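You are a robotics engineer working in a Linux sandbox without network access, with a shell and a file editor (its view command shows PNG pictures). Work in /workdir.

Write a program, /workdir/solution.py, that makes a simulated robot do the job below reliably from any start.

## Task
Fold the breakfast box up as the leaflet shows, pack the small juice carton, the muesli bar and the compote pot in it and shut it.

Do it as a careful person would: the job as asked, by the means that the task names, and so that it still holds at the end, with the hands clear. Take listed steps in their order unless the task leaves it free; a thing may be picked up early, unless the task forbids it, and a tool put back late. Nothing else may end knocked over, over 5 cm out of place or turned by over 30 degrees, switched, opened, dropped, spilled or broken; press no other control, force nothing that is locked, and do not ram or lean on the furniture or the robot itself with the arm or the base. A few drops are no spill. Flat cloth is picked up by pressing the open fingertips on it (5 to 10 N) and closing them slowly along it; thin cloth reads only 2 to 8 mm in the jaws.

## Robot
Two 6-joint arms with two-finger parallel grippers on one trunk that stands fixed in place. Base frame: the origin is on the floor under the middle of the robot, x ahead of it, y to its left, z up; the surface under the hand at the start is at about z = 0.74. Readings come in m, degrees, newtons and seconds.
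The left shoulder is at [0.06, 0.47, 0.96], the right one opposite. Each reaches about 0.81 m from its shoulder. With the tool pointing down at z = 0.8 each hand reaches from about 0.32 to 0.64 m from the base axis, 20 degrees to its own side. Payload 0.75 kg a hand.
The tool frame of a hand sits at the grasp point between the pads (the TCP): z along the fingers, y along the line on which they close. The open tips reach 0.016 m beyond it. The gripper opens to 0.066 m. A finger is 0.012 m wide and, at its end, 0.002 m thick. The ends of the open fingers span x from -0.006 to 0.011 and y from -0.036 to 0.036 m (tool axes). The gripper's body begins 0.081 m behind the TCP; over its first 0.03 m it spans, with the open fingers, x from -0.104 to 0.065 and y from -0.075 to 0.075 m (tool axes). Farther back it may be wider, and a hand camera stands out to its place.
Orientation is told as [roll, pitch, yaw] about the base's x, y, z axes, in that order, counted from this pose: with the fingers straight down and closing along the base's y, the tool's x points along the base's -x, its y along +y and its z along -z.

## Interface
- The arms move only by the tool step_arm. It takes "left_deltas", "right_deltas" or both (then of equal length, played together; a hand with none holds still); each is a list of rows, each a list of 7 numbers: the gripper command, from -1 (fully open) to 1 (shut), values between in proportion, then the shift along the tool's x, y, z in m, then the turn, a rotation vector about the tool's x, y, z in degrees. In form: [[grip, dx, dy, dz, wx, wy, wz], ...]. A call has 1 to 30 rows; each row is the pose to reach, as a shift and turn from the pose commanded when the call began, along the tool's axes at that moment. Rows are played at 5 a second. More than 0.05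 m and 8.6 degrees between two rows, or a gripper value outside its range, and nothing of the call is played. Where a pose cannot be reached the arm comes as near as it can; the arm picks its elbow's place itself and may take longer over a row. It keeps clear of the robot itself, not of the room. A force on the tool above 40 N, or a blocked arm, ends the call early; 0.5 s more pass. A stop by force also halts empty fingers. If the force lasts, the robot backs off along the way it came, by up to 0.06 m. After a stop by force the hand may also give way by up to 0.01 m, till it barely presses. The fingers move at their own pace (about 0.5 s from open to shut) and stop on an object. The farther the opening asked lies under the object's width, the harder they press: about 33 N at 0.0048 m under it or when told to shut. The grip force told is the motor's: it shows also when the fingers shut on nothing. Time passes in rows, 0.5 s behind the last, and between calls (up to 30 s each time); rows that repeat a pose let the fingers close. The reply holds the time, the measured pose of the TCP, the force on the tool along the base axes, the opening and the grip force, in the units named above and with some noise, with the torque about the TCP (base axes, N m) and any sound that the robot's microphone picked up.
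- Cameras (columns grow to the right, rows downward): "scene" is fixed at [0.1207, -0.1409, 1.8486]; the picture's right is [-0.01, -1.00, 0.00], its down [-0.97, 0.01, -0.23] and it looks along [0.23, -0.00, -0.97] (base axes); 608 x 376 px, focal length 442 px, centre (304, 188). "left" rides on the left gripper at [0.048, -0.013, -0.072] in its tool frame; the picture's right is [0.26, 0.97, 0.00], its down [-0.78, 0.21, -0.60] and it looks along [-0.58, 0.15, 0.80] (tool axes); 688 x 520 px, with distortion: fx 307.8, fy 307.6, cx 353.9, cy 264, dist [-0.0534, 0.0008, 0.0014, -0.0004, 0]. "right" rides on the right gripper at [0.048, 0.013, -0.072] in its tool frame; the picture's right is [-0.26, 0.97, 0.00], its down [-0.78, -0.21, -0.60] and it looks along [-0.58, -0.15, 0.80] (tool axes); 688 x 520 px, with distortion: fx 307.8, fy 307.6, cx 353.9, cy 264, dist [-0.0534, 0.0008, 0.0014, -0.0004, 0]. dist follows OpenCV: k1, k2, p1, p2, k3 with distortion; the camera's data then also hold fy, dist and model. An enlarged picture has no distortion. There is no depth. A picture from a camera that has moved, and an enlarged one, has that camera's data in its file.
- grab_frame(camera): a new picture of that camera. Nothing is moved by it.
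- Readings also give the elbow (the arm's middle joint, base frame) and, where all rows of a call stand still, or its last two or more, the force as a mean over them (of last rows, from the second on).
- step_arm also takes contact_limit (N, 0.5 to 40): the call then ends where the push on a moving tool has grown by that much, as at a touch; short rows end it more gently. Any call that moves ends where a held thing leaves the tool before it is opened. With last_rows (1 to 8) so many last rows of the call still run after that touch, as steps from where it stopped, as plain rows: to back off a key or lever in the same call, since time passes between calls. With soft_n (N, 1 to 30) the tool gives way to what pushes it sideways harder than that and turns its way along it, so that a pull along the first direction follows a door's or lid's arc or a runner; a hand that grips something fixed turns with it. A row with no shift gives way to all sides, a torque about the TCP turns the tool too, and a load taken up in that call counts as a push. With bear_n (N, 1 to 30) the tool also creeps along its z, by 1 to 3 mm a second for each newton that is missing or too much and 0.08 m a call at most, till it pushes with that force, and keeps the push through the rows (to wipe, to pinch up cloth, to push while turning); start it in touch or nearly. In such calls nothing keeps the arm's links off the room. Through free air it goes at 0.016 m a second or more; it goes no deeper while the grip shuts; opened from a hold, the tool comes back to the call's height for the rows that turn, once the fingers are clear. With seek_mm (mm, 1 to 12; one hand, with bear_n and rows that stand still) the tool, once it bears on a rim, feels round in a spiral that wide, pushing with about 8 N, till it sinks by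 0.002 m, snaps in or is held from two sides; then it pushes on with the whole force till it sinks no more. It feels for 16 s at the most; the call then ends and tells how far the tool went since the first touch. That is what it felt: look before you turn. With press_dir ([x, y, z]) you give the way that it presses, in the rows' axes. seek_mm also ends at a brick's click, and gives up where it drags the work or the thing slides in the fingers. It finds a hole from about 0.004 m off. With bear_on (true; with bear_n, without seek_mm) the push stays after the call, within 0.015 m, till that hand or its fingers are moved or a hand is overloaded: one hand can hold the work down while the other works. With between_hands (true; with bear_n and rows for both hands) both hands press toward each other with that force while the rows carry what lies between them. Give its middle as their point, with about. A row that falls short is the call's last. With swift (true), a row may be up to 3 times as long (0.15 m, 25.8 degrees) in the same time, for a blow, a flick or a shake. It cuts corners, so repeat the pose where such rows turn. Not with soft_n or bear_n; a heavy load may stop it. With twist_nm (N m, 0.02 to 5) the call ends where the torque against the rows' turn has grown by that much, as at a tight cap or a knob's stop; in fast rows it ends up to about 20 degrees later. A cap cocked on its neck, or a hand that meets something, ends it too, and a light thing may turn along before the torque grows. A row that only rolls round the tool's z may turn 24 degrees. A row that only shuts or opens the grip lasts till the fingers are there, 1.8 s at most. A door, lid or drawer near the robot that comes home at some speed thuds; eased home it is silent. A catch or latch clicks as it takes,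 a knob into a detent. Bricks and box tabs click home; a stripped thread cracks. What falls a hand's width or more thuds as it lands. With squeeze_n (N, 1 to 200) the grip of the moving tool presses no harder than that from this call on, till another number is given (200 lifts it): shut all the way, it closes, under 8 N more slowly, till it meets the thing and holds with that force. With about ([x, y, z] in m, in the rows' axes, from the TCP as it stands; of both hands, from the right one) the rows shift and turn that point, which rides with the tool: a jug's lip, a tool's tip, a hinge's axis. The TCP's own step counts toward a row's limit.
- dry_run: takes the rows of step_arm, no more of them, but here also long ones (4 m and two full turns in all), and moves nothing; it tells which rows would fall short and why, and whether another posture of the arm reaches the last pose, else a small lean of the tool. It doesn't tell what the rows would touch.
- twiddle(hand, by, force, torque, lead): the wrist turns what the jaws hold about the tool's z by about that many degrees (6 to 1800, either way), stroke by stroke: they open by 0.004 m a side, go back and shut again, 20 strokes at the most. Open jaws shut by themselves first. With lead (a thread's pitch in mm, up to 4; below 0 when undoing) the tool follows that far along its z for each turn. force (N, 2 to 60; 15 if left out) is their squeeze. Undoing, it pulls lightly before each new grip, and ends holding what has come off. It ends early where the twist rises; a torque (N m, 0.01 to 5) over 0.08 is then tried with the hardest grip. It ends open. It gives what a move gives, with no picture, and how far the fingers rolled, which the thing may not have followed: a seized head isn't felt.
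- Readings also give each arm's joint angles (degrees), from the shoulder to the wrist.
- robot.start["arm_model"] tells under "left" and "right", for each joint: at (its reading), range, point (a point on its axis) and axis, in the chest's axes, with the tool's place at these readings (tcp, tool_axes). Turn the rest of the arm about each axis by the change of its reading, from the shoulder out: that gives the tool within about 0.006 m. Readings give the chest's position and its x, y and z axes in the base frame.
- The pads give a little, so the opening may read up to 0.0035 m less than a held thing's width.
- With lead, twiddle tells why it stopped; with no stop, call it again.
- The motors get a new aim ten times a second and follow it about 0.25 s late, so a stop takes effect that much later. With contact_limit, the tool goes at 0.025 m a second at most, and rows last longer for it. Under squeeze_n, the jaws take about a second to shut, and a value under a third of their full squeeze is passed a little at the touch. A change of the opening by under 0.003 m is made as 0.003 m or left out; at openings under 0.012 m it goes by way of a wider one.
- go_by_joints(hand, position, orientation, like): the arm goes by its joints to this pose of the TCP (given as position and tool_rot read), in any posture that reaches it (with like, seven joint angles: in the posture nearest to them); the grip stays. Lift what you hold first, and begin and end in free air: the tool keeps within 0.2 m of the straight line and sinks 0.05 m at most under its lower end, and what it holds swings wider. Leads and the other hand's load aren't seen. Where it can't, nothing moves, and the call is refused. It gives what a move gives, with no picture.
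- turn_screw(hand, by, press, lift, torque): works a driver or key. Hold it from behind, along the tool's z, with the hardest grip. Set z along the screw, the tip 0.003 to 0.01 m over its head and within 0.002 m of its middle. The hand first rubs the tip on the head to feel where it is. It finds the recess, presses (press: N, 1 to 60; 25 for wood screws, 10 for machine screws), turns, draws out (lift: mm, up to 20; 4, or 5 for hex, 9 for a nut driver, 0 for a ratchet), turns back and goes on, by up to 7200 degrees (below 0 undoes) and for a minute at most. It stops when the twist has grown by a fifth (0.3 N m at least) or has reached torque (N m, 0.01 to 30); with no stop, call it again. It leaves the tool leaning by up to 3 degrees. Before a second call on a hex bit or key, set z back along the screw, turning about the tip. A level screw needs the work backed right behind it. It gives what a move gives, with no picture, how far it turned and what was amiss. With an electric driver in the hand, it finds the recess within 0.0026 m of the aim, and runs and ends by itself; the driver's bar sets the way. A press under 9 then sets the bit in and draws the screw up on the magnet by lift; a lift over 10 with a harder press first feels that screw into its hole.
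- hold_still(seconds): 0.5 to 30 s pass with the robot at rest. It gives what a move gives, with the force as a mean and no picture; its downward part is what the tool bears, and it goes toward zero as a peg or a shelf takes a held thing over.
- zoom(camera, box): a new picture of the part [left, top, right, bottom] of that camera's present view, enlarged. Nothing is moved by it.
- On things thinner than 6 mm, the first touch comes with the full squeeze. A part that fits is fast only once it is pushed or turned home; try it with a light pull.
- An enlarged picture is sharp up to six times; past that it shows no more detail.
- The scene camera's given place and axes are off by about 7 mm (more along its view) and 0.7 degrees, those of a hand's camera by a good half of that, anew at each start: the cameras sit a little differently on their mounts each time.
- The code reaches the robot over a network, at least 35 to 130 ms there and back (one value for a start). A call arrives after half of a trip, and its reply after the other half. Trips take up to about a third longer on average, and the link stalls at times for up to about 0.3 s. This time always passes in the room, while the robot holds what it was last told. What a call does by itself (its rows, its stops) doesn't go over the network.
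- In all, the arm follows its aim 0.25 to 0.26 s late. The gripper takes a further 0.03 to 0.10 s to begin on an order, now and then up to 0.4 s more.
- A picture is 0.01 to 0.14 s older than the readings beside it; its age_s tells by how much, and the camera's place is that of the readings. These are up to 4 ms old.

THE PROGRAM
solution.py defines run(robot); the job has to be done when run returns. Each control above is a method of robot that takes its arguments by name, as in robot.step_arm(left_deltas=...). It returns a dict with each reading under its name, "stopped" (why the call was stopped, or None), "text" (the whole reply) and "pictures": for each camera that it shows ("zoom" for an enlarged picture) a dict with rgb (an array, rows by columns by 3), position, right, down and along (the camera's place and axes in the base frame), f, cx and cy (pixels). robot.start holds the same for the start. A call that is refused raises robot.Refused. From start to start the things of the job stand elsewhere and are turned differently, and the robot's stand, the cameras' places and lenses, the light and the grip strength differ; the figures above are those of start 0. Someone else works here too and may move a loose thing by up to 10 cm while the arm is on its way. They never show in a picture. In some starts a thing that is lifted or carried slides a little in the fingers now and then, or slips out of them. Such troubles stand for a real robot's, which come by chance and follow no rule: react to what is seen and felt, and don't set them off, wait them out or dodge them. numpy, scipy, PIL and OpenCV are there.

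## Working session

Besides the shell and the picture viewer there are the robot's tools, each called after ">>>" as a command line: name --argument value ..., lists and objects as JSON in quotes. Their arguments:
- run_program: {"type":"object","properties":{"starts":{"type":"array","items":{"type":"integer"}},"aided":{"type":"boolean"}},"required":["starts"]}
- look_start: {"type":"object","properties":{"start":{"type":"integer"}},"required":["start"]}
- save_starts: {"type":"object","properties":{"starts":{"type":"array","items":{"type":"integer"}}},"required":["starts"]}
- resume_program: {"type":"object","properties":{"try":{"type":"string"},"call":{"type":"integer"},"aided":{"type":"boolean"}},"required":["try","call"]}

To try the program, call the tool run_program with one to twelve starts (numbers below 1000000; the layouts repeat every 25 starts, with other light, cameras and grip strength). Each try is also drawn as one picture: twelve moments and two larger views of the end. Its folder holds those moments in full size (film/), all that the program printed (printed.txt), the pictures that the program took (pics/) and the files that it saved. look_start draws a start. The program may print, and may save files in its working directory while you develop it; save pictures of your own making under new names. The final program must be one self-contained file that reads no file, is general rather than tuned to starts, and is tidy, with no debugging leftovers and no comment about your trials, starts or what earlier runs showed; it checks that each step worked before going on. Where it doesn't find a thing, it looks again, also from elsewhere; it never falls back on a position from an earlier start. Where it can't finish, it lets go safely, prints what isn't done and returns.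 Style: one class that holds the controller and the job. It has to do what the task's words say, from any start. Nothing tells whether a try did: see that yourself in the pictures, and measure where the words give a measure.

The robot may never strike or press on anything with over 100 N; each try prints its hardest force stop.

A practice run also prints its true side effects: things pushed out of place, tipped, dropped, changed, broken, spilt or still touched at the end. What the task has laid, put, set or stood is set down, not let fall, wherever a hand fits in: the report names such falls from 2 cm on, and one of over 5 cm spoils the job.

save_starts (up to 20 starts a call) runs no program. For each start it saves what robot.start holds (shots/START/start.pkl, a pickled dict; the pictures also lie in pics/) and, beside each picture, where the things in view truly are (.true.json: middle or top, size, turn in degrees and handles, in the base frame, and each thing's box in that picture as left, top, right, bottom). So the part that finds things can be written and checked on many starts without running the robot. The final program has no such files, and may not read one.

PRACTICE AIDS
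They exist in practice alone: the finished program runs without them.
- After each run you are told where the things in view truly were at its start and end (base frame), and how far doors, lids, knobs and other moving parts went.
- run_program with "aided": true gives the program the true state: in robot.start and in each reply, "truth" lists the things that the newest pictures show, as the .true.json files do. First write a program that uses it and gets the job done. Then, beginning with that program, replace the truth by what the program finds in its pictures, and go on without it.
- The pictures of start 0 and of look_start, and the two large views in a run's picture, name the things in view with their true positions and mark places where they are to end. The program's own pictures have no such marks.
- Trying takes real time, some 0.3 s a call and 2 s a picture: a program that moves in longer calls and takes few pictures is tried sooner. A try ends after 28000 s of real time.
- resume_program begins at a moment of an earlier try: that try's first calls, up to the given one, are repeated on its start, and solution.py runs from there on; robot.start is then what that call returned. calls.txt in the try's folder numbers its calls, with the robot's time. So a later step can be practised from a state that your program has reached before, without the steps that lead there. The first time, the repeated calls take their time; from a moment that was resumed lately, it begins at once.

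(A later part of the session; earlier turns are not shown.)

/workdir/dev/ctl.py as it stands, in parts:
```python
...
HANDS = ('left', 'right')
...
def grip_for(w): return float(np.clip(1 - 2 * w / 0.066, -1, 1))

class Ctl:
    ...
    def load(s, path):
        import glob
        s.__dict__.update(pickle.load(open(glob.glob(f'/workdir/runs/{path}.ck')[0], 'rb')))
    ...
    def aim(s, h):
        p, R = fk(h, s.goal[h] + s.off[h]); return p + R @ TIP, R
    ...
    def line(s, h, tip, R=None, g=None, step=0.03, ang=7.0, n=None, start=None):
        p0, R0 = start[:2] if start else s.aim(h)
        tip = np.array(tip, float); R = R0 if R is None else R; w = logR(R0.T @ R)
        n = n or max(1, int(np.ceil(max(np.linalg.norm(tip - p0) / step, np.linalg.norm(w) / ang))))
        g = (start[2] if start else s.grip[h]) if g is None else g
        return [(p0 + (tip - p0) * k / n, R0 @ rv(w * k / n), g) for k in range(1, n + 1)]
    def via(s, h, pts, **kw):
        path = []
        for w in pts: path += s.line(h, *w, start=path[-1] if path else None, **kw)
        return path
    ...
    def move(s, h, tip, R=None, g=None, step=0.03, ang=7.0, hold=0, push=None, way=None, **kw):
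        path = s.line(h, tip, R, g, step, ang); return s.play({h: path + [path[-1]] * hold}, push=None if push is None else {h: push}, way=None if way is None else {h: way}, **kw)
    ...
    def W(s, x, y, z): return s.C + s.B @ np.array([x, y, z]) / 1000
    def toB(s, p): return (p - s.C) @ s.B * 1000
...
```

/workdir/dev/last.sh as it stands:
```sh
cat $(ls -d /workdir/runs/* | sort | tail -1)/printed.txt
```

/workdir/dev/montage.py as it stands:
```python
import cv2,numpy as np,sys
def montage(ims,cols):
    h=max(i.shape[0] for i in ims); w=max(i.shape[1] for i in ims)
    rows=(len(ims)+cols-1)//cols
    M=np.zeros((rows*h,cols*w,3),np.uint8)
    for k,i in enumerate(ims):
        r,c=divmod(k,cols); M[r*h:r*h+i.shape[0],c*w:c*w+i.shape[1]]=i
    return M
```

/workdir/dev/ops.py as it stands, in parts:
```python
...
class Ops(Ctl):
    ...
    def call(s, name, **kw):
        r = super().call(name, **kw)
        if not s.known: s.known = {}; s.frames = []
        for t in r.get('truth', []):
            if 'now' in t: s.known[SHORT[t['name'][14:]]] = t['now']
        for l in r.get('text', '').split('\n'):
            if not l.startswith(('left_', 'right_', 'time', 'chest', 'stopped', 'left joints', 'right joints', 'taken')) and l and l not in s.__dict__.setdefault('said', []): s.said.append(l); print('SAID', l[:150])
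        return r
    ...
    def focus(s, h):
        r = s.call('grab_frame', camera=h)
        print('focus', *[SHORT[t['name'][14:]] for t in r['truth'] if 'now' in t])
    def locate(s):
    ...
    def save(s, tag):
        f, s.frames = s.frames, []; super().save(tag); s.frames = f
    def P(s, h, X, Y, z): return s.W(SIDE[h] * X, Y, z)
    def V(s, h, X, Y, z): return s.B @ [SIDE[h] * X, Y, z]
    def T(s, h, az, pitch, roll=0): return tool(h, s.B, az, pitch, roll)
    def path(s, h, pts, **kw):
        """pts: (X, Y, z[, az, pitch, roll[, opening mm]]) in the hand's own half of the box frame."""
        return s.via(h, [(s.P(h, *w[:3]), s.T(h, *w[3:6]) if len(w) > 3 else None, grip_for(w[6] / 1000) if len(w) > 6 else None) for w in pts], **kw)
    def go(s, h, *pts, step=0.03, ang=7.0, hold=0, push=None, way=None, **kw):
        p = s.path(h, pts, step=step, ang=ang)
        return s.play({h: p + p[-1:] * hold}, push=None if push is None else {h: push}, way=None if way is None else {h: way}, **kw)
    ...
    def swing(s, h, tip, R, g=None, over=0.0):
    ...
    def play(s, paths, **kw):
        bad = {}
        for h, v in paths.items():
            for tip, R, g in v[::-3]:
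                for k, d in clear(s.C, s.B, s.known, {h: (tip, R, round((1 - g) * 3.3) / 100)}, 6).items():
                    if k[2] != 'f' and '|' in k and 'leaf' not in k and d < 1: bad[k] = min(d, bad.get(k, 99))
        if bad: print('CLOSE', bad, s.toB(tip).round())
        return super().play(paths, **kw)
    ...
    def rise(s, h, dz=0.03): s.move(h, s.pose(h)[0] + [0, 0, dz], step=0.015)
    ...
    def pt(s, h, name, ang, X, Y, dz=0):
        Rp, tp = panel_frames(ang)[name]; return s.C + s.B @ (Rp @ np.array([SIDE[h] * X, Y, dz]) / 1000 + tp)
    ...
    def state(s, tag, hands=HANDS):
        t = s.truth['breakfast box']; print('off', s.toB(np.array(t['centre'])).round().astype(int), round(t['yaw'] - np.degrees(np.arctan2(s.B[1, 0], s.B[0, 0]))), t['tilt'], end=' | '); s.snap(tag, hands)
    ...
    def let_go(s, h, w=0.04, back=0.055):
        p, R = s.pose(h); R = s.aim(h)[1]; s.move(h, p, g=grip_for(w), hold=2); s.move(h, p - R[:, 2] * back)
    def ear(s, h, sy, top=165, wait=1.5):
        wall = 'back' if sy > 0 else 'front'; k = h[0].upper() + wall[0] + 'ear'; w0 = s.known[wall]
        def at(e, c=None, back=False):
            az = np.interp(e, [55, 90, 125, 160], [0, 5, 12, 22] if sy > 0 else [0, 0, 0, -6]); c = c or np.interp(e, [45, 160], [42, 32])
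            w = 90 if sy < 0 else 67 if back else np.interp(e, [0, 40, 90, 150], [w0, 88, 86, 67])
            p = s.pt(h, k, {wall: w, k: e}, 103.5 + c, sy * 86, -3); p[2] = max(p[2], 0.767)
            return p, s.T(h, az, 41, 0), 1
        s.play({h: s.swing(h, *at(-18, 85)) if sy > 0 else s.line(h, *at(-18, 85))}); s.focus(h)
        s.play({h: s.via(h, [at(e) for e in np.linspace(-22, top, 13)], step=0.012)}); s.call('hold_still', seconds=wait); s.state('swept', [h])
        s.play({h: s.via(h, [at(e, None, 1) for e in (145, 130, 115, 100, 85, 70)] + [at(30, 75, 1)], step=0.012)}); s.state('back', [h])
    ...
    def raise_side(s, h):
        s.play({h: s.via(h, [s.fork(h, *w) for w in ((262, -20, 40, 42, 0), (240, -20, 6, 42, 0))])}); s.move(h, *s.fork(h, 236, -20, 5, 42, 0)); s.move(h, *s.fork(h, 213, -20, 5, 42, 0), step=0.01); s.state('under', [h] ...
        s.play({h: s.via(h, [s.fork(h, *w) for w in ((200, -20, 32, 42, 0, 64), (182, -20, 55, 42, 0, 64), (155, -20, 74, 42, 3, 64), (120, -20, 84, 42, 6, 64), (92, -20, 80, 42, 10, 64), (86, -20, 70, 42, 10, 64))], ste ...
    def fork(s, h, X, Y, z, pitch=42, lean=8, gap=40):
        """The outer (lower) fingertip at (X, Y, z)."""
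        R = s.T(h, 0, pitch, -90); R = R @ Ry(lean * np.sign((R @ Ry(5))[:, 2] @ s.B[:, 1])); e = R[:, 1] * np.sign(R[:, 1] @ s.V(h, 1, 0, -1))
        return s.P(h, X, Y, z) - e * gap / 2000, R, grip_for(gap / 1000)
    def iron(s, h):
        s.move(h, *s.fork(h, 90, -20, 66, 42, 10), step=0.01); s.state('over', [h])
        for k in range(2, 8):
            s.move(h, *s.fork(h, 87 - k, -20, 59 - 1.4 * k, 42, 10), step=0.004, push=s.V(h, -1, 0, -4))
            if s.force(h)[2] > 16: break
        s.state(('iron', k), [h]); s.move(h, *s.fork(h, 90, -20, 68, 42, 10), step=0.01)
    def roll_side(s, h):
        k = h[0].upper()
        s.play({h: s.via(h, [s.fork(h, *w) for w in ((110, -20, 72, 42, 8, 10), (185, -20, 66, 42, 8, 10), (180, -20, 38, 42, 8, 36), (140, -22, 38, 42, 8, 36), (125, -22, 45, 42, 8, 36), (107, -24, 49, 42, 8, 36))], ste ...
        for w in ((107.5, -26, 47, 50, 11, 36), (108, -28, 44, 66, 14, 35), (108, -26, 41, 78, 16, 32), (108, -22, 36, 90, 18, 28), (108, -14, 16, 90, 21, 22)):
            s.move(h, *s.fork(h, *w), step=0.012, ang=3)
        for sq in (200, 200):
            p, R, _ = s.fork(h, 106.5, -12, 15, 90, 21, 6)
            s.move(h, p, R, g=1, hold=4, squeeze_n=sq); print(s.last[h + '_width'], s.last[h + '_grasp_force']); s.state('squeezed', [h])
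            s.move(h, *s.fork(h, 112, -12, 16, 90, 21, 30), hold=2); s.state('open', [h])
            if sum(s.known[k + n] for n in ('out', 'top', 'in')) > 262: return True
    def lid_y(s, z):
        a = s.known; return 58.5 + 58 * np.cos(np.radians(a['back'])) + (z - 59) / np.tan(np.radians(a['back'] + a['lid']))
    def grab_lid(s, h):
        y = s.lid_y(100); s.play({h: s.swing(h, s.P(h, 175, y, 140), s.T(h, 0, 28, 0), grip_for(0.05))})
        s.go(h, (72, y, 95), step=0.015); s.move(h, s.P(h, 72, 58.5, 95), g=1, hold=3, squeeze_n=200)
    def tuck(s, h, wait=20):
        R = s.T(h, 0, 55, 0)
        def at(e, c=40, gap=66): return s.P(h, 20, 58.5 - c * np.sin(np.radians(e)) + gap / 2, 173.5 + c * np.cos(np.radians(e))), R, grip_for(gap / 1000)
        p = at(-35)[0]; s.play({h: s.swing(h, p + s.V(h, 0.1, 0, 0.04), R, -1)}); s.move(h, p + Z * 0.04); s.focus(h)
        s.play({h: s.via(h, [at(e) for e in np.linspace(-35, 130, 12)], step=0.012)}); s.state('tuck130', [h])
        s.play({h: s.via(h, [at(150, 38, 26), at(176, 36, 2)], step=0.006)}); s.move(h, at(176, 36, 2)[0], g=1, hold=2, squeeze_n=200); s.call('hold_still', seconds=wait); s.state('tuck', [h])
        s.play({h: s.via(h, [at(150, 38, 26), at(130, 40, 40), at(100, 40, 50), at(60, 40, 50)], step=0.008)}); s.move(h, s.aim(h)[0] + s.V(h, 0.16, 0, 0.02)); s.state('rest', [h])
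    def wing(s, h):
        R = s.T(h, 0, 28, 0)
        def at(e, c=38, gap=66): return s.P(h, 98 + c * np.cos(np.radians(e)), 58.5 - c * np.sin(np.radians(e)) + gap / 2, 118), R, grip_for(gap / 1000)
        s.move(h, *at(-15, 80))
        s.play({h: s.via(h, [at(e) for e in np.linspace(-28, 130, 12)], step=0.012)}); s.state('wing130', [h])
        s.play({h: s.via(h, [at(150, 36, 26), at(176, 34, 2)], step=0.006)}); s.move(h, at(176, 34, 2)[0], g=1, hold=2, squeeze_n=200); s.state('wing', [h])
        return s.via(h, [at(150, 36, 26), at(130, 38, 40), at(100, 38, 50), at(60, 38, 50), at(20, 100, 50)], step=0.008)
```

>>> resume_program --try "053_start14" --call 392 --aided true

```text
start 14: the program ran to its end; ended at 698 s after 56 calls; force stops 2, the hardest at 46 N; side effects: none; picture: runs/054_start14/film.png
truly, at the start (base frame, m): breakfast box middle [0.292, 0.058, 0.741], turned -88.0 degrees; small juice carton middle [0.486, -0.257, 0.756], turned 114.0 degrees; breakfast box inside top [0.296, 0.058, 0.742], turned -88.0 degrees; muesli bar middle [0.459, 0.269, 0.749], turned 77.0 degrees; compote pot middle [0.666, -0.156, 0.757], turned 39.0 degrees; breakfast box right outer wall middle [0.297, -0.077, 0.741], turned to 0.0 degrees (shut 90.0, open 0.0); breakfast box right wall top middle [0.298, -0.108, 0.741], turned to 0.0 degrees (shut 90.0, open 0.0); breakfast box left outer wall middle [0.288, 0.193, 0.741], turned to 0.0 degrees (shut 90.0, open 0.0); breakfast box right inner wall middle [0.299, -0.139, 0.741], turned to 0.0 degrees (shut 90.0, open 0.0); breakfast box right front ear middle [0.211, -0.074, 0.741], turned to -0.0 degrees (shut 90.0, open 0.0); breakfast box left back ear middle [0.374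, 0.19, 0.741], turned to 0.0 degrees (shut 90.0, open 0.0); breakfast box left wall top middle [0.287, 0.224, 0.741], turned to 0.0 degrees (shut 90.0, open 0.0); breakfast box left inner wall middle [0.286, 0.255, 0.741], turned to 0.0 degrees (shut 90.0, open 0.0); breakfast box right back ear middle [0.383, -0.069, 0.741], turned to 0.0 degrees (shut 90.0, open 0.0); breakfast box left front ear middle [0.202, 0.184, 0.741], turned to -0.0 degrees (shut 90.0, open 0.0); breakfast box back wall middle [0.38, 0.061, 0.741], turned to -0.0 degrees (shut 90.0, open 0.0)
truly, at the end (base frame, m): breakfast box middle [0.317, 0.053, 0.741], turned -125.0 degrees; breakfast box inside top [0.321, 0.051, 0.742], turned -125.0 degrees; muesli bar middle [0.331, 0.45, 0.749], turned -180.0 degrees; compote pot middle [0.442, -0.453, 0.757], turned 18.0 degrees; breakfast box left wall top middle [0.398, 0.17, 0.788], turned to 57.6 degrees (shut 90.0, open 0.0); breakfast box left inner wall middle [0.382, 0.146, 0.797], turned to 58.5 degrees (shut 90.0, open 0.0); breakfast box left front ear middle [0.349, 0.157, 0.769], turned to 89.5 degrees (shut 90.0, open 0.0); breakfast box left outer wall middle [0.388, 0.155, 0.764], turned to 50.7 degrees (shut 90.0, open 0.0); breakfast box tuck flap middle [0.339, 0.038, 0.906], turned to 104.6 degrees (shut 90.0, open 0.0); breakfast box left lid wing middle [0.398, 0.113, 0.857], turned to 96.5 degrees (shut 90.0, open 0.0); breakfast box lid middle [0.362, 0.022, 0.856], turned to 1.4 degrees (shut 90.0, open 0.0); breakfast box right lid wing middle [0.292, -0.042, 0.857], turned to 103.3 degrees (shut 90.0, open 0.0); breakfast box front wall middle [0.269, 0.087, 0.77], turned to 88.7 degrees (shut 90.0, open 0.0);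 breakfast box back wall middle [0.365, 0.02, 0.77], turned to 91.3 degrees (shut 90.0, open 0.0); breakfast box right wall top middle [0.258, -0.032, 0.799], turned to 84.0 degrees (shut 90.0, open 0.0); breakfast box right back ear middle [0.285, -0.05, 0.768], turned to 89.5 degrees (shut 90.0, open 0.0)
truly, parts that move: breakfast box right outer wall turns from 90 (shut) to 0 (open) degrees: 0 at the start, 0 to 89.6 on the way, 89.5 at the end; breakfast box right wall top turns from 90 (shut) to 0 (open) degrees: 0 at the start, 0 to 84 on the way, 84 at the end; breakfast box left outer wall turns from 90 (shut) to 0 (open) degrees: 0 at the start, -0.1 to 90.6 on the way, 50.7 at the end; breakfast box right inner wall turns from 90 (shut) to 0 (open) degrees: 0 at the start, 0 to 96.6 on the way, 95.3 at the end; breakfast box right front ear turns from 90 (shut) to 0 (open) degrees: -0 at the start, -0 to 89.5 on the way, 89.5 at the end; breakfast box left back ear turns from 90 (shut) to 0 (open) degrees: 0 at the start, 0 to 118.1 on the way, 89.3 at the end; breakfast box left wall top turns from 90 (shut) to 0 (open) degrees: 0 at the start, -1.1 to 102.7 on the way, 57.6 at the end; breakfast box left inner wall turns from 90 (shut) to 0 (open) degrees: 0 at the start, 0 to 105.9 on the way, 58.5 at the end
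9  1  2] -2 1 | wing130 l[-74  62 117]F[ -6 -10   3] Lwing 136 Rwing 172 back 88 tuck 104
off [-7  1  2] -1 1 | wing l[-71  61 116]F[-6 -7  4] Lwing 172 Rwing 172 back 88 tuck 104
box [  0.3902   0.0167 -92.9424] tilt 0 Lwing 97 Rwing 84 back 85 tuck 104
CHECKPOINT H call 425
focus Lin Ltop Lfear lid tuck Lout Lwing Lbear Rwing front back
off [ -1 -16   1] -7 0 | 0 r[ 20  66 152]F[-11  13  -4] Lwing 97 Rwing 84 back 87 tuck 104
off [ -6 -39   1] -15 0 | 20 r[ 20  33 150]F[-11  12  -4] Lwing 97 Rwing 84 back 87 tuck 104
off [-14 -62   1] -25 0 | 40 r[ 21   2 136]F[-10  10  -4] Lwing 97 Rwing 84 back 88 tuck 104
off [-21 -72   1] -30 0 | 55 r[ 20 -16 120]F[-3  5  3] Lwing 97 Rwing 84 back 88 tuck 104
CLOSE {'r.rail|tuck': -1, 'r.rail|Rwing': -1} [ 20. -23. 109.]
off [-23 -74   1] -31 0 | 62 r[ 21 -22 110]F[-1  2  6] Lwing 96 Rwing 84 back 88 lid 2 tuck 104
CLOSE {'r.rail|tuck': -1, 'r.rail|Rwing': -1} [ 20. -27. 100.]
off [-24 -75   1] -31 0 | 68 r[ 17 -27 108]F[ 0  2 11] Lwing 96 Rwing 84 back 89 lid 4 tuck 104
CLOSE {'r.rail|tuck': -1, 'r.rail|Rwing': -1} [ 20. -32.  89.]
off [-24 -75   1] -31 0 | 75 r[ 15 -29 108]F[ 5 -1 20] Lwing 96 Rwing 84 back 89 lid 5 tuck 105
CLOSE {'r.rail|tuck': -1, 'r.rail|Rwing': -1} [ 20. -35.  78.]
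off [-27 -74   1] -31 0 | 82 r[ 11 -29 109]F[ 8 -2 30] Lwing 96 Rwing 84 back 90 lid 5 tuck 109
CLOSE {'r.rail|tuck': -1, 'r.rail|Rwing': -1} [ 20. -36.  68.]
SAID stops so far: 1, the hardest at 40 N
STOPPED stopped in row 1 (right hand): the force on the tool passed its limit at 40 N (the readings are from after the stop); the commanded pose is now the measured one
off [-29 -73   1] -30 0 | 88 r[  8 -30 109]F[ 2 -3  1] Lwing 96 Rwing 102 back 91 lid 4 tuck 108
CLOSE {'r.rail|tuck': -1, 'r.rail|Rwing': -1} [ 13. -32.  91.]
off [-30 -72   1] -30 0 | 91 r[  5 -29 111]F[11 -6 36] Lwing 96 Rwing 106 back 91 lid 5 tuck 106
CLOSE {'r.rail|tuck': 0, 'r.rail|Rwing': -1} [ 20. -37.  63.]
SAID stops so far: 2, the hardest at 46 N
STOPPED stopped in row 1 (right hand): the force on the tool passed its limit at 46 N (the readings are from after the stop); the commanded pose is now the measured one
off [-30 -72   1] -30 0 | press r[  4 -28 111]F[-1  1  1] Lwing 96 Rwing 104 back 91 lid 5 tuck 107
CLOSE {'r.rail|tuck': -1, 'r.rail|Rwing': -1} [  4. -28. 126.]
box [   0.3175    0.0529 -124.7184] tilt 0 Lbear 89 Lfear 90 Lin 58 Lout 51 Ltop 58 Lwing 96 Rbear 90 Rfear 90 Rin 95 Rout 90 Rtop 84 Rwing 103 back 91 front 89 tuck 105
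393.99863362312317
```

```bash
cd /workdir; sh dev/last.sh | head -c -1900
```

```text
focus Lwing Ltop Lbear tuck Lin Lout lid back front Rwing Rtop Rin
off [ 3 -4  1] 0 0 | tuck130 r[ 19  60 151]F[ 9 -9  4] back 89 tuck 134
off [0 1 1] 0 0 | tuck r[ 18  58 144]F[0 0 8] back 89 lid 2 tuck 172
off [ 2 -1  1] 1 0 | rest r[180  49 212]F[-5 11 -2] back 89 tuck 104
off [ 2 -2  1] 0 0 | wing130 r[ 76  63 117]F[ 6 -9  4] Rwing 130 back 89 tuck 104
off [-2  2  1] 0 0 | wing r[ 69  61 115]F[ 1  4 -4] Lwing 2 Rwing 172 back 88 tuck 104
off [-9  1  2] -2 1 | wing130 l[-74  62 117]F[ -6 -10   3] Lwing 136 Rwing 172 back 88 tuck 104
off [-7  1  2] -1 1 | wing l[-71  61 116]F[-6 -7  4] Lwing 172 Rwing 172 back 88 tuck 104
box [  0.3902   0.0167 -92.9424] tilt 0 Lwing 97 Rwing 84 back 85 tuck 104
CHECKPOINT H call 425
focus Lin Ltop Lfear lid tuck Lout Lwing Lbear Rwing front back
off [ -1 -16   1] -7 0 | 0 r[ 20  66 152]F[-11  13  -4] Lwing 97 Rwing 84 back 87 tuck 104
off [ -6 -39   1] -15 0 | 20 r[ 20  33 150]F[-11  12  -4] Lwing 97 Rwing 84 back 87 tuck 104
off [-14 -62   1] -25 0 | 40 r[ 21   2 136]F[-10  10  -4] Lwing 97 Rwing 84
```

```bash
cd /workdir
python - <<'E'
t=open('dev/ops.py').read()
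i=t.index("        for sq in (200, 200):"); j=t.index("    def lid_y")
t=t[:i]+'''        for _ in range(2):
            p, R, _ = s.fork(h, 106.5, -12, 21, 90, 21, 6)
            s.move(h, p, R, g=1, hold=4, squeeze_n=200); print(s.last[h + '_width']); s.state('squeezed', [h])
            for sq, dz in ((14, 5), (7, 9), (3, 13)):
                s.move(h, p - Z * dz / 1000, R, g=1, step=0.002, squeeze_n=sq, push=-0.7 * sq * Z, way=-Z); print(s.last[h + '_width'], s.last[h + '_grasp_force']); s.state('down', [h])
            s.move(h, *s.fork(h, 112, -12, 16, 90, 21, 30), hold=2); s.state('open', [h])
            if sum(s.known[k + n] for n in ('out', 'top', 'in')) > 267.5: return True
'''+t[j:]
t=t.replace("(108, -14, 16, 90, 21, 22)","(108, -14, 21, 90, 21, 22)")
i=t.index("    def wing")
t=t[:i]+'''    def wing_at(s, h, e, c=38, gap=66, lid=0):
        Q = rv(lid * s.B[:, 0]); o = s.W(0, 58.5, 59)
        return o + Q @ (s.P(h, 98 + c * np.cos(np.radians(e)), 58.5 - c * np.sin(np.radians(e)) + gap / 2, 118) - o), Q @ s.T(h, 0, 28, 0), grip_for(gap / 1000)
    def wing(s, h):
        s.move(h, *s.wing_at(h, -15, 80))
        s.play({h: s.via(h, [s.wing_at(h, e) for e in np.linspace(-28, 130, 12)], step=0.012)})
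        s.play({h: s.via(h, [s.wing_at(h, 150, 36, 26), s.wing_at(h, 176, 34, 0)], step=0.006)}, squeeze_n=200); s.state('wing', [h])
    def wing_off(s, h, lid=0):
        s.play({h: s.via(h, [s.wing_at(h, *w, lid) for w in ((150, 36, 22), (130, 38, 34), (100, 38, 44), (70, 45, 55))], step=0.006)}); s.move(h, *s.wing_at(h, 25, 105, 55, lid)); s.state('wing off', [h])
    def pin(s, h):
        s.go(h, (190, -35, 90, 10, 41, 0, 0), (88, -32, 72)); s.go(h, (88, -32, 60), step=0.006, push=-10 * Z, way=-Z); s.state('pin', [h])
    def pick(s, h, name, z):
        s.play({h: s.swing(h, np.array([0.36, -0.45 * SIDE[h], 0.9]), DOWN, -1)}); s.call('grab_frame', camera=h); t = s.truth[name]; print(t); c = np.array(t['centre'])
        R = min((Rz(y) @ DOWN for y in ([t['yaw'], t['yaw'] + 180] if 'pot' not in name else [0])), key=lambda R: abs(ik(h, c, R)[5]))
        tip = np.r_[c[:2], 0.74 + z / 1000]; s.move(h, tip + Z * 0.05, R); s.move(h, tip, step=0.015); s.move(h, tip, g=1, hold=6, squeeze_n=8); print('grip', s.last[h + '_width'], s.last[h + '_grasp_force'])
        s.move(h, tip + Z * 0.09); return s.last[h + '_width']
    def put(s, h, X, Y, z, az, tilt, w):
        R = rv(tilt * s.B[:, 0]) @ s.T(h, az, 90, 0); p = s.P(h, X, Y, z)
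        s.play({h: s.via(h, [(s.P(h, 230, -50, z + 80), R), (s.P(h, X, -50, z + 80),), (s.P(h, X, Y - tilt / 2, z + 70),)])}); s.move(h, p + Z * 0.01, step=0.015); s.move(h, p, step=0.005); s.state('put', [h])
        s.move(h, p, g=grip_for(w + 0.008), hold=3); s.move(h, p - R[:, 2] * 0.07, step=0.015); s.go(h, (X, -50, z + 80), (230, -50, z + 80))
'''
open('dev/ops.py','w').write(t)
E
cat > solution.py <<'E'
import sys; sys.path.insert(0,'/workdir/dev')
from ops import *
def run(robot):
    t0=time.time(); s=Ops(robot); s.load('053*/F2'); h,g='left','right'; s.only=('back','Lin','Lout','Ltop')
    s.raise_side(h); s.iron(h); ok=s.roll_side(h); s.move(h,*s.fork(h,112,-30,80,90,21,30)); s.go(h,(200,-40,110))
    if not ok: return
    s.C=np.array([0.34,0,0.74]); s.B=Rz(-90); s.move(g,s.P(g,40,-58.5,33),s.T(g,0,62,0),step=0.01); s.only=(); s.locate(); s.save('G')
    h,g='right','left'; s.only=('back','lid','tuck','wing')
    s.grab_lid(g); s.let_go(h); s.go(h,(200,-40,120)); s.tuck(h); s.wing(h)
    s.let_go(g,0.04,0.115); s.wing(g); s.wing_off(h); s.pin(h)
    s.play({g:s.via(g,[s.wing_at(g,176,34,0,l) for l in (-20,-40,-55,-70)],step=0.01)}); s.state('rev'); s.play({g:s.via(g,[s.wing_at(g,176,34,0,l) for l in (-55,-42)],step=0.01)}); s.wing_off(g,-42)
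    s.go(h,(100,-35,80),(200,-40,110)); s.only=(); s.locate(); s.save('H'); print(time.time()-t0)
E
```

```text
(no output)
```

>>> resume_program --try "053_start14" --call 364 --aided true

```text
start 14: the program ran to its end; ended at 684 s after 71 calls; force stops 0; side effects: none; picture: runs/055_start14/film.png
truly, at the start (base frame, m): breakfast box middle [0.292, 0.058, 0.741], turned -88.0 degrees; small juice carton middle [0.486, -0.257, 0.756], turned 114.0 degrees; breakfast box inside top [0.296, 0.058, 0.742], turned -88.0 degrees; muesli bar middle [0.459, 0.269, 0.749], turned 77.0 degrees; compote pot middle [0.666, -0.156, 0.757], turned 39.0 degrees; breakfast box right outer wall middle [0.297, -0.077, 0.741], turned to 0.0 degrees (shut 90.0, open 0.0); breakfast box right wall top middle [0.298, -0.108, 0.741], turned to 0.0 degrees (shut 90.0, open 0.0); breakfast box left outer wall middle [0.288, 0.193, 0.741], turned to 0.0 degrees (shut 90.0, open 0.0); breakfast box right inner wall middle [0.299, -0.139, 0.741], turned to 0.0 degrees (shut 90.0, open 0.0); breakfast box right front ear middle [0.211, -0.074, 0.741], turned to -0.0 degrees (shut 90.0, open 0.0); breakfast box left back ear middle [0.374, 0.19, 0.741], turned to 0.0 degrees (shut 90.0, open 0.0); breakfast box left wall top middle [0.287, 0.224, 0.741], turned to 0.0 degrees (shut 90.0, open 0.0); breakfast box left inner wall middle [0.286, 0.255, 0.741], turned to 0.0 degrees (shut 90.0, open 0.0); breakfast box right back ear middle [0.383, -0.069, 0.741], turned to 0.0 degrees (shut 90.0, open 0.0); breakfast box left front ear middle [0.202, 0.184, 0.741], turned to -0.0 degrees (shut 90.0, open 0.0); breakfast box back wall middle [0.38,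 0.061, 0.741], turned to -0.0 degrees (shut 90.0, open 0.0)
truly, at the end (base frame, m): breakfast box middle [0.34, -0.01, 0.741], turned -89.0 degrees; breakfast box inside top [0.344, -0.01, 0.742], turned -89.0 degrees; muesli bar middle [0.331, 0.45, 0.749], turned -180.0 degrees; compote pot middle [0.442, -0.453, 0.757], turned 18.0 degrees; breakfast box left lid wing middle [0.413, 0.084, 0.86], turned to 103.3 degrees (shut 90.0, open 0.0); breakfast box right wall top middle [0.342, -0.114, 0.799], turned to 96.4 degrees (shut 90.0, open 0.0); breakfast box right outer wall middle [0.342, -0.116, 0.77], turned to 89.6 degrees (shut 90.0, open 0.0); breakfast box right inner wall middle [0.342, -0.111, 0.77], turned to 83.9 degrees (shut 90.0, open 0.0); breakfast box left back ear middle [0.372, 0.094, 0.769], turned to 89.5 degrees (shut 90.0, open 0.0); breakfast box left wall top middle [0.339, 0.094, 0.799], turned to 89.6 degrees (shut 90.0, open 0.0); breakfast box right lid wing middle [0.415, -0.102, 0.86], turned to 102.7 degrees (shut 90.0, open 0.0); breakfast box left outer wall middle [0.339, 0.096, 0.77], turned to 89.6 degrees (shut 90.0, open 0.0); breakfast box left inner wall middle [0.339, 0.091, 0.771], turned to 90.5 degrees (shut 90.0, open 0.0); breakfast box left front ear middle [0.306, 0.093, 0.769], turned to 89.5 degrees (shut 90.0, open 0.0); breakfast box lid middle [0.431, -0.009, 0.847], turned to -32.5 degrees (shut 90.0, open 0.0); breakfast box tuck flap middle [0.437, -0.009, 0.904], turned to 104.1 degrees (shut 90.0, open 0.0)
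truly, parts that move: breakfast box right outer wall turns from 90 (shut) to 0 (open) degrees: 0 at the start, 0 to 90.5 on the way, 89.6 at the end; breakfast box right wall top turns from 90 (shut) to 0 (open) degrees: 0 at the start, 0 to 96.4 on the way, 96.4 at the end; breakfast box left outer wall turns from 90 (shut) to 0 (open) degrees: 0 at the start, -0.1 to 90.7 on the way, 89.6 at the end; breakfast box right inner wall turns from 90 (shut) to 0 (open) degrees: 0 at the start, 0 to 96.6 on the way, 83.9 at the end; breakfast box right front ear turns from 90 (shut) to 0 (open) degrees: -0 at the start, -0 to 89.5 on the way, 89.5 at the end; breakfast box left back ear turns from 90 (shut) to 0 (open) degrees: 0 at the start, 0 to 118.5 on the way, 89.5 at the end; breakfast box left wall top turns from 90 (shut) to 0 (open) degrees: 0 at the start, -1.1 to 102.8 on the way, 89.6 at the end; breakfast box left inner wall turns from 90 (shut) to 0 (open) degrees: 0 at the start, 0 to 103.3 on the way, 90.5 at the end
off [-1  0  1] 0 0 | under l[-200  -20   20]F[-4 -6  5] Lin 12 back 85
off [-1  0  1] 0 0 | over l[-76 -19  84]F[2 2 5] Lin 35 Lout 80 Ltop 55 back 85
CLOSE {'l.d405|Lwing': 0} [-68. -20.  65.]
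CLOSE {'l.d405|Lwing': 0} [-67. -20.  64.]
off [-1  0  1] 0 0 | ('iron', 7) l[-64 -20  70]F[-6 -1 18] Lin 16 Lout 91 Ltop 88 back 85
off [-1  0  1] 0 0 | upright l[-97 -23  62]F[-6 -6  4] Lin 17 Lout 89 Ltop 47 back 85
0.0053
off [1 2 1] -1 0 | squeezed l[-103  -12   23]F[ 7  3 -1] Lin 103 Lout 90 Ltop 77 back 85
SAID heard: click, click
0.006 15.1
off [1 2 1] -1 0 | down l[-102  -11   20]F[-1 -2 23] Lin 91 Lout 90 Ltop 89 back 85
0.0063 8.4
off [1 2 1] -1 0 | down l[-103  -12   13]F[-5 -3 13] Lin 91 Lout 90 Ltop 90 back 85
0.006 2.9
off [1 2 1] -1 0 | down l[-103  -12   12]F[-9 -6 18] Lin 91 Lout 90 Ltop 90 back 85
off [1 2 1] -1 0 | open l[-96 -12  14]F[-8 -5  2] Lin 91 Lout 90 Ltop 90 back 85
box [  0.3394  -0.0016 -90.2787] tilt 0 Lbear 90 Lfear 90 Lin 91 Lout 90 Ltop 90 Rbear 90 Rfear 90 Rin 96 Rout 90 Rtop 84 back 91 front 90
CHECKPOINT G call 396
focus Lwing Ltop Lbear tuck Lin Lout lid back front Rwing Rtop Rin Rout
off [1 2 2] 1 1 | tuck130 r[ 19  58 150]F[ 8 -8  3] back 91 tuck 128
off [-1  4  3] 0 2 | tuck r[ 19  60 145]F[ 1  1 11] back 91 lid 2 tuck 172
off [0 3 1] 0 0 | rest r[182  50 214]F[-6 10 -1] back 91 tuck 104
off [-2  3  1] -1 0 | wing r[ 70  59 116]F[ 9 -8  5] Rwing 172 back 91 tuck 104
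CLOSE {'l.rail|Lwing': 0} [-75.  62.  94.]
off [-6  3  1] -1 0 | wing l[-71  61 115]F[-9 -7  3] Lwing 172 Rwing 172 back 91 tuck 104
off [3 1 2] 2 0 | wing off r[192  41 115]F[-2  9 -8] Lwing 172 Rwing 103 back 91 tuck 104
off [3 1 1] 2 0 | pin r[ 90 -34  59]F[ 7 -5 22] Lwing 172 Rwing 103 back 91 tuck 104
off [2 3 2] 1 1 | rev l[-66 115  84]F[ -7 -12   7] r[ 90 -33  58]F[ 4 -4 19] Lwing 172 Rwing 103 back 87 lid -66 tuck 104
off [2 4 1] 1 0 | wing off l[-194   86  112]F[ 3 11 -8] Lwing 103 Rwing 103 back 89 lid -33 tuck 104
box [  0.3404  -0.01   -89.2104] tilt 0 Lbear 90 Lfear 90 Lin 90 Lout 90 Ltop 90 Lwing 103 Rbear 90 Rfear 90 Rin 84 Rout 90 Rtop 96 Rwing 103 back 89 front 90 lid -32 tuck 104
CHECKPOINT H call 435
539.7642588615417
```

```bash
cd /workdir; sh dev/last.sh | head -c -1900
```

```text
off [-1  0  1] 0 0 | under l[-200  -20   20]F[-4 -6  5] Lin 12 back 85
off [-1  0  1] 0 0 | over l[-76 -19  84]F[2 2 5] Lin 35 Lout 80 Ltop 55 back 85
CLOSE {'l.d405|Lwing': 0} [-68. -20.  65.]
CLOSE {'l.d405|Lwing': 0} [-67. -20.  64.]
off [-1  0  1] 0 0 | ('iron', 7)
```

```bash
cd /workdir
cat > solution.py <<'E'
import sys; sys.path.insert(0,'/workdir/dev')
from ops import *
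def run(robot):
    t0=time.time(); s=Ops(robot); s.load('055*/H'); h,g='right','left'; s.only=('back','lid','tuck','wing'); s.said=[]
    def where(n): t=s.truth[n]; print(n,s.toB(np.array(t['centre'])).round(),t['yaw'],t['tilt'])
    w=s.pick(g,'muesli bar',4); s.put(g,30,28,12,0,20,w); s.call('grab_frame',camera='scene'); where('muesli bar')
    w=s.pick(h,'small juice carton',19); s.put(h,-30,-13,21,0,0,w-0.002); s.call('grab_frame',camera='scene'); where('small juice carton')
    w=s.pick(h,'compote pot',22); s.put(h,57,0,26,0,6,w-0.002); s.call('grab_frame',camera='scene'); where('compote pot'); s.locate(); s.save('I')
    R=s.T(h,0,45,0)
    def at(l,u=90,dz=-6): return s.pt(h,'lid',dict(back=90,lid=l),10,116.5+u,dz),s.T(h,np.interp(l,[-40,0,60],[-25,-25,0]),np.interp(l,[-40,60],[30,45]),0),1
    s.play({h:s.via(h,[(s.P(h,230,100,140),at(-50)[1],1),(at(-50)[0]+s.V(h,.12,0,0.02),),at(-50)])})
    for l in (-20,0,20,40,55,62,68,75,82,88,91):
        if s.move(h,*at(l),step=0.01): break
        s.state(l,[h])
    s.move(h,*at(91),push=-15*Z); s.state('press',[h]); s.rise(h,0.1); s.call('hold_still',seconds=3); s.only=(); s.locate(); print(time.time()-t0)
E
```

```text
(no output)
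```

>>> resume_program --try "055_start14" --call 435 --aided true

```text
start 14: the program ran to its end; ended at 797 s after 68 calls; force stops 0; side effects: none; picture: runs/056_start14/film.png
truly, at the start (base frame, m): breakfast box middle [0.292, 0.058, 0.741], turned -88.0 degrees; small juice carton middle [0.486, -0.257, 0.756], turned 114.0 degrees; breakfast box inside top [0.296, 0.058, 0.742], turned -88.0 degrees; muesli bar middle [0.459, 0.269, 0.749], turned 77.0 degrees; compote pot middle [0.666, -0.156, 0.757], turned 39.0 degrees; breakfast box right outer wall middle [0.297, -0.077, 0.741], turned to 0.0 degrees (shut 90.0, open 0.0); breakfast box right wall top middle [0.298, -0.108, 0.741], turned to 0.0 degrees (shut 90.0, open 0.0); breakfast box left outer wall middle [0.288, 0.193, 0.741], turned to 0.0 degrees (shut 90.0, open 0.0); breakfast box right inner wall middle [0.299, -0.139, 0.741], turned to 0.0 degrees (shut 90.0, open 0.0); breakfast box right front ear middle [0.211, -0.074, 0.741], turned to -0.0 degrees (shut 90.0, open 0.0); breakfast box left back ear middle [0.374, 0.19, 0.741], turned to 0.0 degrees (shut 90.0, open 0.0); breakfast box left wall top middle [0.287, 0.224, 0.741], turned to 0.0 degrees (shut 90.0, open 0.0); breakfast box left inner wall middle [0.286, 0.255, 0.741], turned to 0.0 degrees (shut 90.0, open 0.0); breakfast box right back ear middle [0.383, -0.069, 0.741], turned to 0.0 degrees (shut 90.0, open 0.0); breakfast box left front ear middle [0.202, 0.184, 0.741], turned to -0.0 degrees (shut 90.0, open 0.0); breakfast box back wall middle [0.38, 0.061, 0.741], turned to -0.0 degrees (shut 90.0, open 0.0)
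truly, at the end (base frame, m): breakfast box middle [0.326, -0.012, 0.741], turned -96.0 degrees; breakfast box tuck flap middle [0.282, -0.007, 0.846], turned to 103.6 degrees (shut 90.0, open 0.0); breakfast box lid middle [0.338, -0.013, 0.834], turned to 50.4 degrees (shut 90.0, open 0.0); breakfast box left wall top middle [0.337, 0.091, 0.799], turned to 89.6 degrees (shut 90.0, open 0.0); breakfast box left front ear middle [0.304, 0.094, 0.769], turned to 89.5 degrees (shut 90.0, open 0.0); breakfast box front wall middle [0.267, -0.006, 0.77], turned to 89.4 degrees (shut 90.0, open 0.0); breakfast box left outer wall middle [0.337, 0.093, 0.77], turned to 89.6 degrees (shut 90.0, open 0.0); breakfast box left inner wall middle [0.337, 0.088, 0.77], turned to 90.4 degrees (shut 90.0, open 0.0); breakfast box back wall middle [0.383, -0.018, 0.77], turned to 91.3 degrees (shut 90.0, open 0.0); breakfast box right outer wall middle [0.314, -0.118, 0.77], turned to 89.6 degrees (shut 90.0, open 0.0); leaflet middle [0.717, 0.123, 0.873], turned -87.0 degrees
truly, parts that move: breakfast box right outer wall turns from 90 (shut) to 0 (open) degrees: 0 at the start, 0 to 90.5 on the way, 89.6 at the end; breakfast box right wall top turns from 90 (shut) to 0 (open) degrees: 0 at the start, 0 to 96.4 on the way, 95.9 at the end; breakfast box left outer wall turns from 90 (shut) to 0 (open) degrees: 0 at the start, 0 to 90.7 on the way, 89.6 at the end; breakfast box right inner wall turns from 90 (shut) to 0 (open) degrees: 0 at the start, 0 to 95.7 on the way, 83.9 at the end; breakfast box right front ear turns from 90 (shut) to 0 (open) degrees: -0 at the start, -0 to 90.1 on the way, 89.5 at the end; breakfast box left back ear turns from 90 (shut) to 0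 (open) degrees: 0 at the start, 0 to 118.5 on the way, 89.5 at the end; breakfast box left wall top turns from 90 (shut) to 0 (open) degrees: 0 at the start, -1 to 102.8 on the way, 89.6 at the end; breakfast box left inner wall turns from 90 (shut) to 0 (open) degrees: 0 at the start, 0 to 103.3 on the way, 90.4 at the end
{'name': 'muesli bar', 'centre': [0.331, 0.45, 0.749], 'size': [0.1, 0.04, 0.018], 'yaw': -180.0, 'tilt': 0, 'foot_top_z': [0.74, 0.758]}
grip 0.0393 6.1
off [0 0 1] 0 0 | put l[-31  28  12]F[-7 -3  4] Lwing 103 Rwing 103 back 89 lid -32 tuck 104
muesli bar [-30.  25.  11.] -88.0 0
{'name': 'small juice carton', 'centre': [0.298, -0.452, 0.756], 'size': [0.105, 0.047, 0.033], 'yaw': 0.0, 'tilt': 0, 'foot_top_z': [0.74, 0.773]}
grip 0.0449 6.1
off [0 0 1] 0 0 | put r[-32 -12  30]F[10 -5 12] Lwing 103 Rwing 103 back 89 lid -32 tuck 104
STOPPED stopped in row 4 (right hand): the held thing left the tool; the commanded pose is now the measured one
small juice carton [-26. -14.  26.] -89.0 24
{'name': 'compote pot', 'centre': [0.442, -0.453, 0.757], 'size': [0.058, 0.058, 0.035], 'yaw': 18.0, 'tilt': 0, 'foot_top_z': [0.74, 0.775]}
grip 0.0553 5.0
off [0 2 1] 0 0 | put r[53  3 37]F[ 2 -3  3] Lwing 103 Rwing 103 back 90 lid -32 tuck 104
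compote pot [55.  4. 19.] -67.0 0
box [  0.3422  -0.01   -89.2817] tilt 0 Lwing 103 Rwing 102 back 90 lid -32 tuck 104
CHECKPOINT I call 482
off [0 0 1] 0 0 | -20 r[ 10  98 151]F[-10  18  -5] Lwing 103 Rwing 102 back 90 lid -18 tuck 104
off [0 0 1] 0 0 | 0 r[ 11  68 158]F[-9 15 -5] Lwing 103 Rwing 102 back 91 lid -4 tuck 104
off [0 0 1] 0 0 | 20 r[ 10  37 156]F[-7 13 -4] Lwing 103 Rwing 102 back 91 lid 13 tuck 104
off [ 1 -1  1] -1 0 | 40 r[  9  10 142]F[-7 11 -5] Lwing 103 Rwing 102 back 91 lid 31 tuck 104
off [ -1 -14   1] -7 0 | 55 r[  9  -7 128]F[-8  9 -3] Lwing 103 Rwing 102 back 91 lid 37 tuck 104
off [ -1 -14   1] -7 0 | 62 r[  9 -13 118]F[-5  5  0] Lwing 103 Rwing 102 back 91 lid 45 tuck 104
off [ -1 -14   1] -7 0 | 68 r[  8 -18 110]F[-1  3  5] Lwing 103 Rwing 102 back 91 lid 51 tuck 104
off [ -1 -14   1] -7 0 | 75 r[  8 -21 101]F[0 3 5] Lwing 103 Rwing 102 back 91 lid 59 tuck 104
off [ -1 -14   1] -7 0 | 82 r[  7 -25  90]F[-1  3  5] Lwing 103 Rwing 102 back 91 lid 68 tuck 104
off [ -1 -14   1] -7 0 | 88 r[  6 -28  81]F[0 1 6] Lwing 103 Rwing 102 back 91 lid 76 tuck 104
off [ -1 -14   1] -7 0 | 91 r[  6 -28  75]F[-2  1  5] Lwing 103 Rwing 102 back 91 lid 80 tuck 103
off [  2 -16   1] -7 0 | press r[ 14 -35  60]F[-3  0 13] Lwing 103 Rwing 102 back 91 lid 92 tuck 103
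box [  0.3258  -0.0121 -96.1349] tilt 0 Lbear 90 Lfear 90 Lin 90 Lout 90 Ltop 90 Lwing 103 Rbear 90 Rfear 90 Rin 84 Rout 90 Rtop 96 Rwing 100 back 91 front 89 lid 50 tuck 104
307.16346979141235
```

```bash
cd /workdir; sh dev/last.sh | head -c -1900
```

```text
{'name': 'muesli bar', 'centre': [0.331, 0.45, 0.749], 'size': [0.1, 0.04, 0.018], 'yaw': -180.0, 'tilt': 0, 'foot_top_z': [0.74, 0.758]}
grip 0.0393 6.1
off [0 0 1] 0 0 | put l[-31  28  12]F[-7 -3  4] Lwing 103 Rwing 103 back 89 lid -32 tuck 104
muesli bar [-30.  25.  11.] -88.0 0
{'name': 'small juice carton', 'centre': [0.298, -0.452, 0.756], 'size': [0.105, 0.047, 0.033], 'yaw': 0.0, 'tilt': 0, 'foot_top_z': [0.74, 0.773]}
grip 0.0449 6.1
off [0 0 1] 0 0 | put r[-32 -12  30]F[10 -5 12] Lwing 103 Rwing 103 back 89 lid -32 tu
```

```bash
cd /workdir
python - <<'E'
t=open('dev/ops.py').read()
i=t.index("    def grab_lid"); j=t.index("    def pin")
t=t[:i]+'''    def by_lid(s, h, lid, X, u, d, gap, pitch=28, lean=1.0):
        """The front fingertip d in front of the lid, u from its hinge."""
        Q = rv(lid * s.B[:, 0]); R = rv(lid * lean * s.B[:, 0]) @ s.T(h, 0, pitch, 0); e = R[:, 1] * np.sign(R[:, 1] @ Q @ s.B[:, 1])
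        return s.W(0, 58.5, 59) + Q @ s.V(h, X, -d, u) / 1000 + e * gap / 2000, R, grip_for(gap / 1000)
    def grab_lid(s, h):
        y = s.lid_y(100); s.play({h: s.swing(h, s.P(h, 175, y, 140), s.T(h, 0, 28, 0), grip_for(0.05))})
        s.go(h, (72, y, 104), step=0.015); s.move(h, s.P(h, 72, 58.5, 104), g=1, hold=3, squeeze_n=200)
    def turn_lid(s, h, *angles): s.play({h: s.via(h, [s.by_lid(h, l, 72, 45, 0, 0) for l in angles], step=0.01)})
    def tuck(s, h, lid, top=104):
        def at(e, c=42): return s.by_lid(h, lid, 40, 114.6 + c * np.cos(np.radians(e)), c * np.sin(np.radians(e)), 0, 45, np.interp(e, [0, 50], [0.8, 0]))
        p, R, g = at(-35); s.play({h: s.swing(h, p + s.V(h, 0.1, 0, 0.02), R, 1)}); s.focus(h)
        s.play({h: s.via(h, [at(e) for e in np.linspace(-35, top - 8, 10)], step=0.012)}); s.state('tuck', [h])
        s.play({h: s.via(h, [at(e) for e in (80, 60, 40, 20)], step=0.008)}); s.move(h, s.aim(h)[0] + s.V(h, 0.15, 0, 0)); s.state('rest', [h])
    def wing_at(s, h, lid, e, c=38, gap=66): return s.by_lid(h, lid, 98 + c * np.cos(np.radians(e)), 59, c * np.sin(np.radians(e)), gap)
    def wing(s, h, lid, first=()):
        p = s.via(h, list(first) + [s.wing_at(h, lid, -15, 70)]); p += s.line(h, *s.wing_at(h, lid, -28), start=p[-1])
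        p += [s.wing_at(h, lid, e, 38, min(66, 170 - e)) for e in np.linspace(-12, 130, 9)] + [s.wing_at(h, lid, *w) for w in ((145, 36, 26), (160, 35, 14), (176, 34, 0))]
        s.play({h: p}, squeeze_n=200); s.state('wing', [h])
    def wing_off(s, h, lid):
        return s.via(h, [s.by_lid(h, lid, X, 59, d, g) for X, d, g in ((68, 12, 14), (76, 24, 27), (112, 24, 27))], step=0.008) + [s.by_lid(h, lid, X, 59, 24, 27) for X in (135, 160, 185)]
'''+t[j:]
i=t.index("    def put")
t=t[:i]+'''    def put(s, h, X, Y, z, az, tilt, w):
        R = rv(tilt * s.B[:, 0]) @ s.T(h, az, 90, 0); p = s.P(h, X, Y, z)
        s.play({h: s.via(h, [(s.P(h, 230, -30, z + 80), R), (s.P(h, X, -30, z + 80),), (s.P(h, X, Y * 0.7, z + 70),)])}); s.move(h, p + Z * 0.01, step=0.015); s.move(h, p, step=0.005); s.state('put', [h])
        s.move(h, p, g=grip_for(w + 0.01), hold=3); s.go(h, (X, Y * 0.8, z + 70), step=0.015); s.go(h, (X, -30, z + 80), (230, -30, z + 80))
    def shut(s, h, g):
        Rh, Rg = s.T(h, 35, 41, 0), s.T(g, -35, 41, 0); l0 = s.known['lid']
        def on_lid(k, l, X, u, dz=-5): return s.pt(k, 'lid', dict(back=90, lid=l), X, 116.5 + u, dz)
        def on_tuck(l, t, c=24, dz=-4): return s.pt(h, 'tuck', dict(back=90, lid=l, tuck=t), 10, 231.1 + c, dz), Rh, 1
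        Rb = rv(-25 * s.B[:, 0]) @ s.T(g, -30, 20, 0)
        s.play({h: s.via(h, [(s.P(h, 150, -90, 60), Rh, 1), (s.P(h, 85, -75, 28),), (s.P(h, 85, -64, 28),)]), g: s.via(g, [(on_lid(g, l0 - 18, 190, 100), Rb, 1), (on_lid(g, l0 - 18, 0, 100),)])}); s.focus(h)
        s.play({g: s.via(g, [(on_lid(g, l, 0, 100), R) for l, R in ((l0, Rb), (l0 + 20, Rb), (5, Rg), (25, Rg), (45, Rg), (60, Rg), (75, Rg))], step=0.012)}); s.state('down')
        s.play({g: s.via(g, [(on_lid(g, l, 0, 100),) for l in (60, 45, 30, 15)], step=0.012)}); s.locate(); s.save('J')
        l, t = s.known['lid'], s.known['tuck']
        s.play({g: s.via(g, [(s.P(g, -10, 85, 110),), (s.P(g, -10, 75, 30),), (s.P(g, -10, 63, 30),)]), h: s.via(h, [(s.P(h, 150, -90, 60),), (s.P(h, 150, -70, 190),), on_tuck(l, t, 24, -25)])}); s.focus(h)
        for w in ((l, t), (l + 8, t + 12), (48, 85), (52, 100), (56, 110), (62, 110), (68, 107), (73, 101)):
            s.move(h, *on_tuck(*w), step=0.006); s.state(np.round(w), [h])
        s.move(h, *on_tuck(73, 101, 24, -20), step=0.004); s.state('let', [h])
        s.play({h: s.via(h, [(s.P(h, 10, -70, 125),), (s.P(h, 10, -35, 125),)])}); s.state('over', [h]); s.go(h, (10, -42, 75), step=0.01); s.state('75', [h])
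        s.go(h, (10, -42, 63), step=0.005); s.state('63', [h]); s.go(h, (10, -42, 62), push=-8 * Z); s.state('press', [h]); s.rise(h, 0.1); s.go(g, (0, 85, 110), (200, 50, 110)); s.call('hold_still', seconds=3)
'''
open('dev/ops.py','w').write(t)
E
cat > solution.py <<'E'
import sys; sys.path.insert(0,'/workdir/dev')
from ops import *
def run(robot):
    t0=time.time(); s=Ops(robot); s.load('055*/G'); h,g='right','left'; s.only=('back','lid','tuck','wing'); s.said=[]; L=-34
    s.grab_lid(g); s.turn_lid(g,-20,-40,-60,-80); s.state('rev'); s.turn_lid(g,-60,-45,L)
    s.let_go(h); s.go(h,(200,-40,120)); s.tuck(h,L); s.wing(h,L)
    s.wing(g,L,[s.by_lid(g,L,72,45,15,30),s.by_lid(g,L,72,45,15,30),s.by_lid(g,L,168,59,15,30)])
    s.play({k:s.wing_off(k,L) for k in HANDS}); s.play({k:s.via(k,[(s.P(k,230,30,120),s.T(k,0,45,0))]) for k in HANDS}); s.locate(); s.save('H')
    def where(n): t=s.truth[n]; print(n,s.toB(np.array(t['centre'])).round(),t['yaw'],t['tilt'])
    w=s.pick(g,'muesli bar',4); s.put(g,35,31,12,0,20,w); s.call('grab_frame',camera='scene'); where('muesli bar')
    w=s.pick(h,'small juice carton',18); s.put(h,-35,-24,25,0,-15,w); s.call('grab_frame',camera='scene'); where('small juice carton')
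    w=s.pick(h,'compote pot',22); s.put(h,52,0,24,0,0,w); s.call('grab_frame',camera='scene'); where('compote pot'); s.locate(); s.save('I')
    s.shut(h,g); s.only=(); s.locate(); print(time.time()-t0)
E
```

```text
(no output)
```

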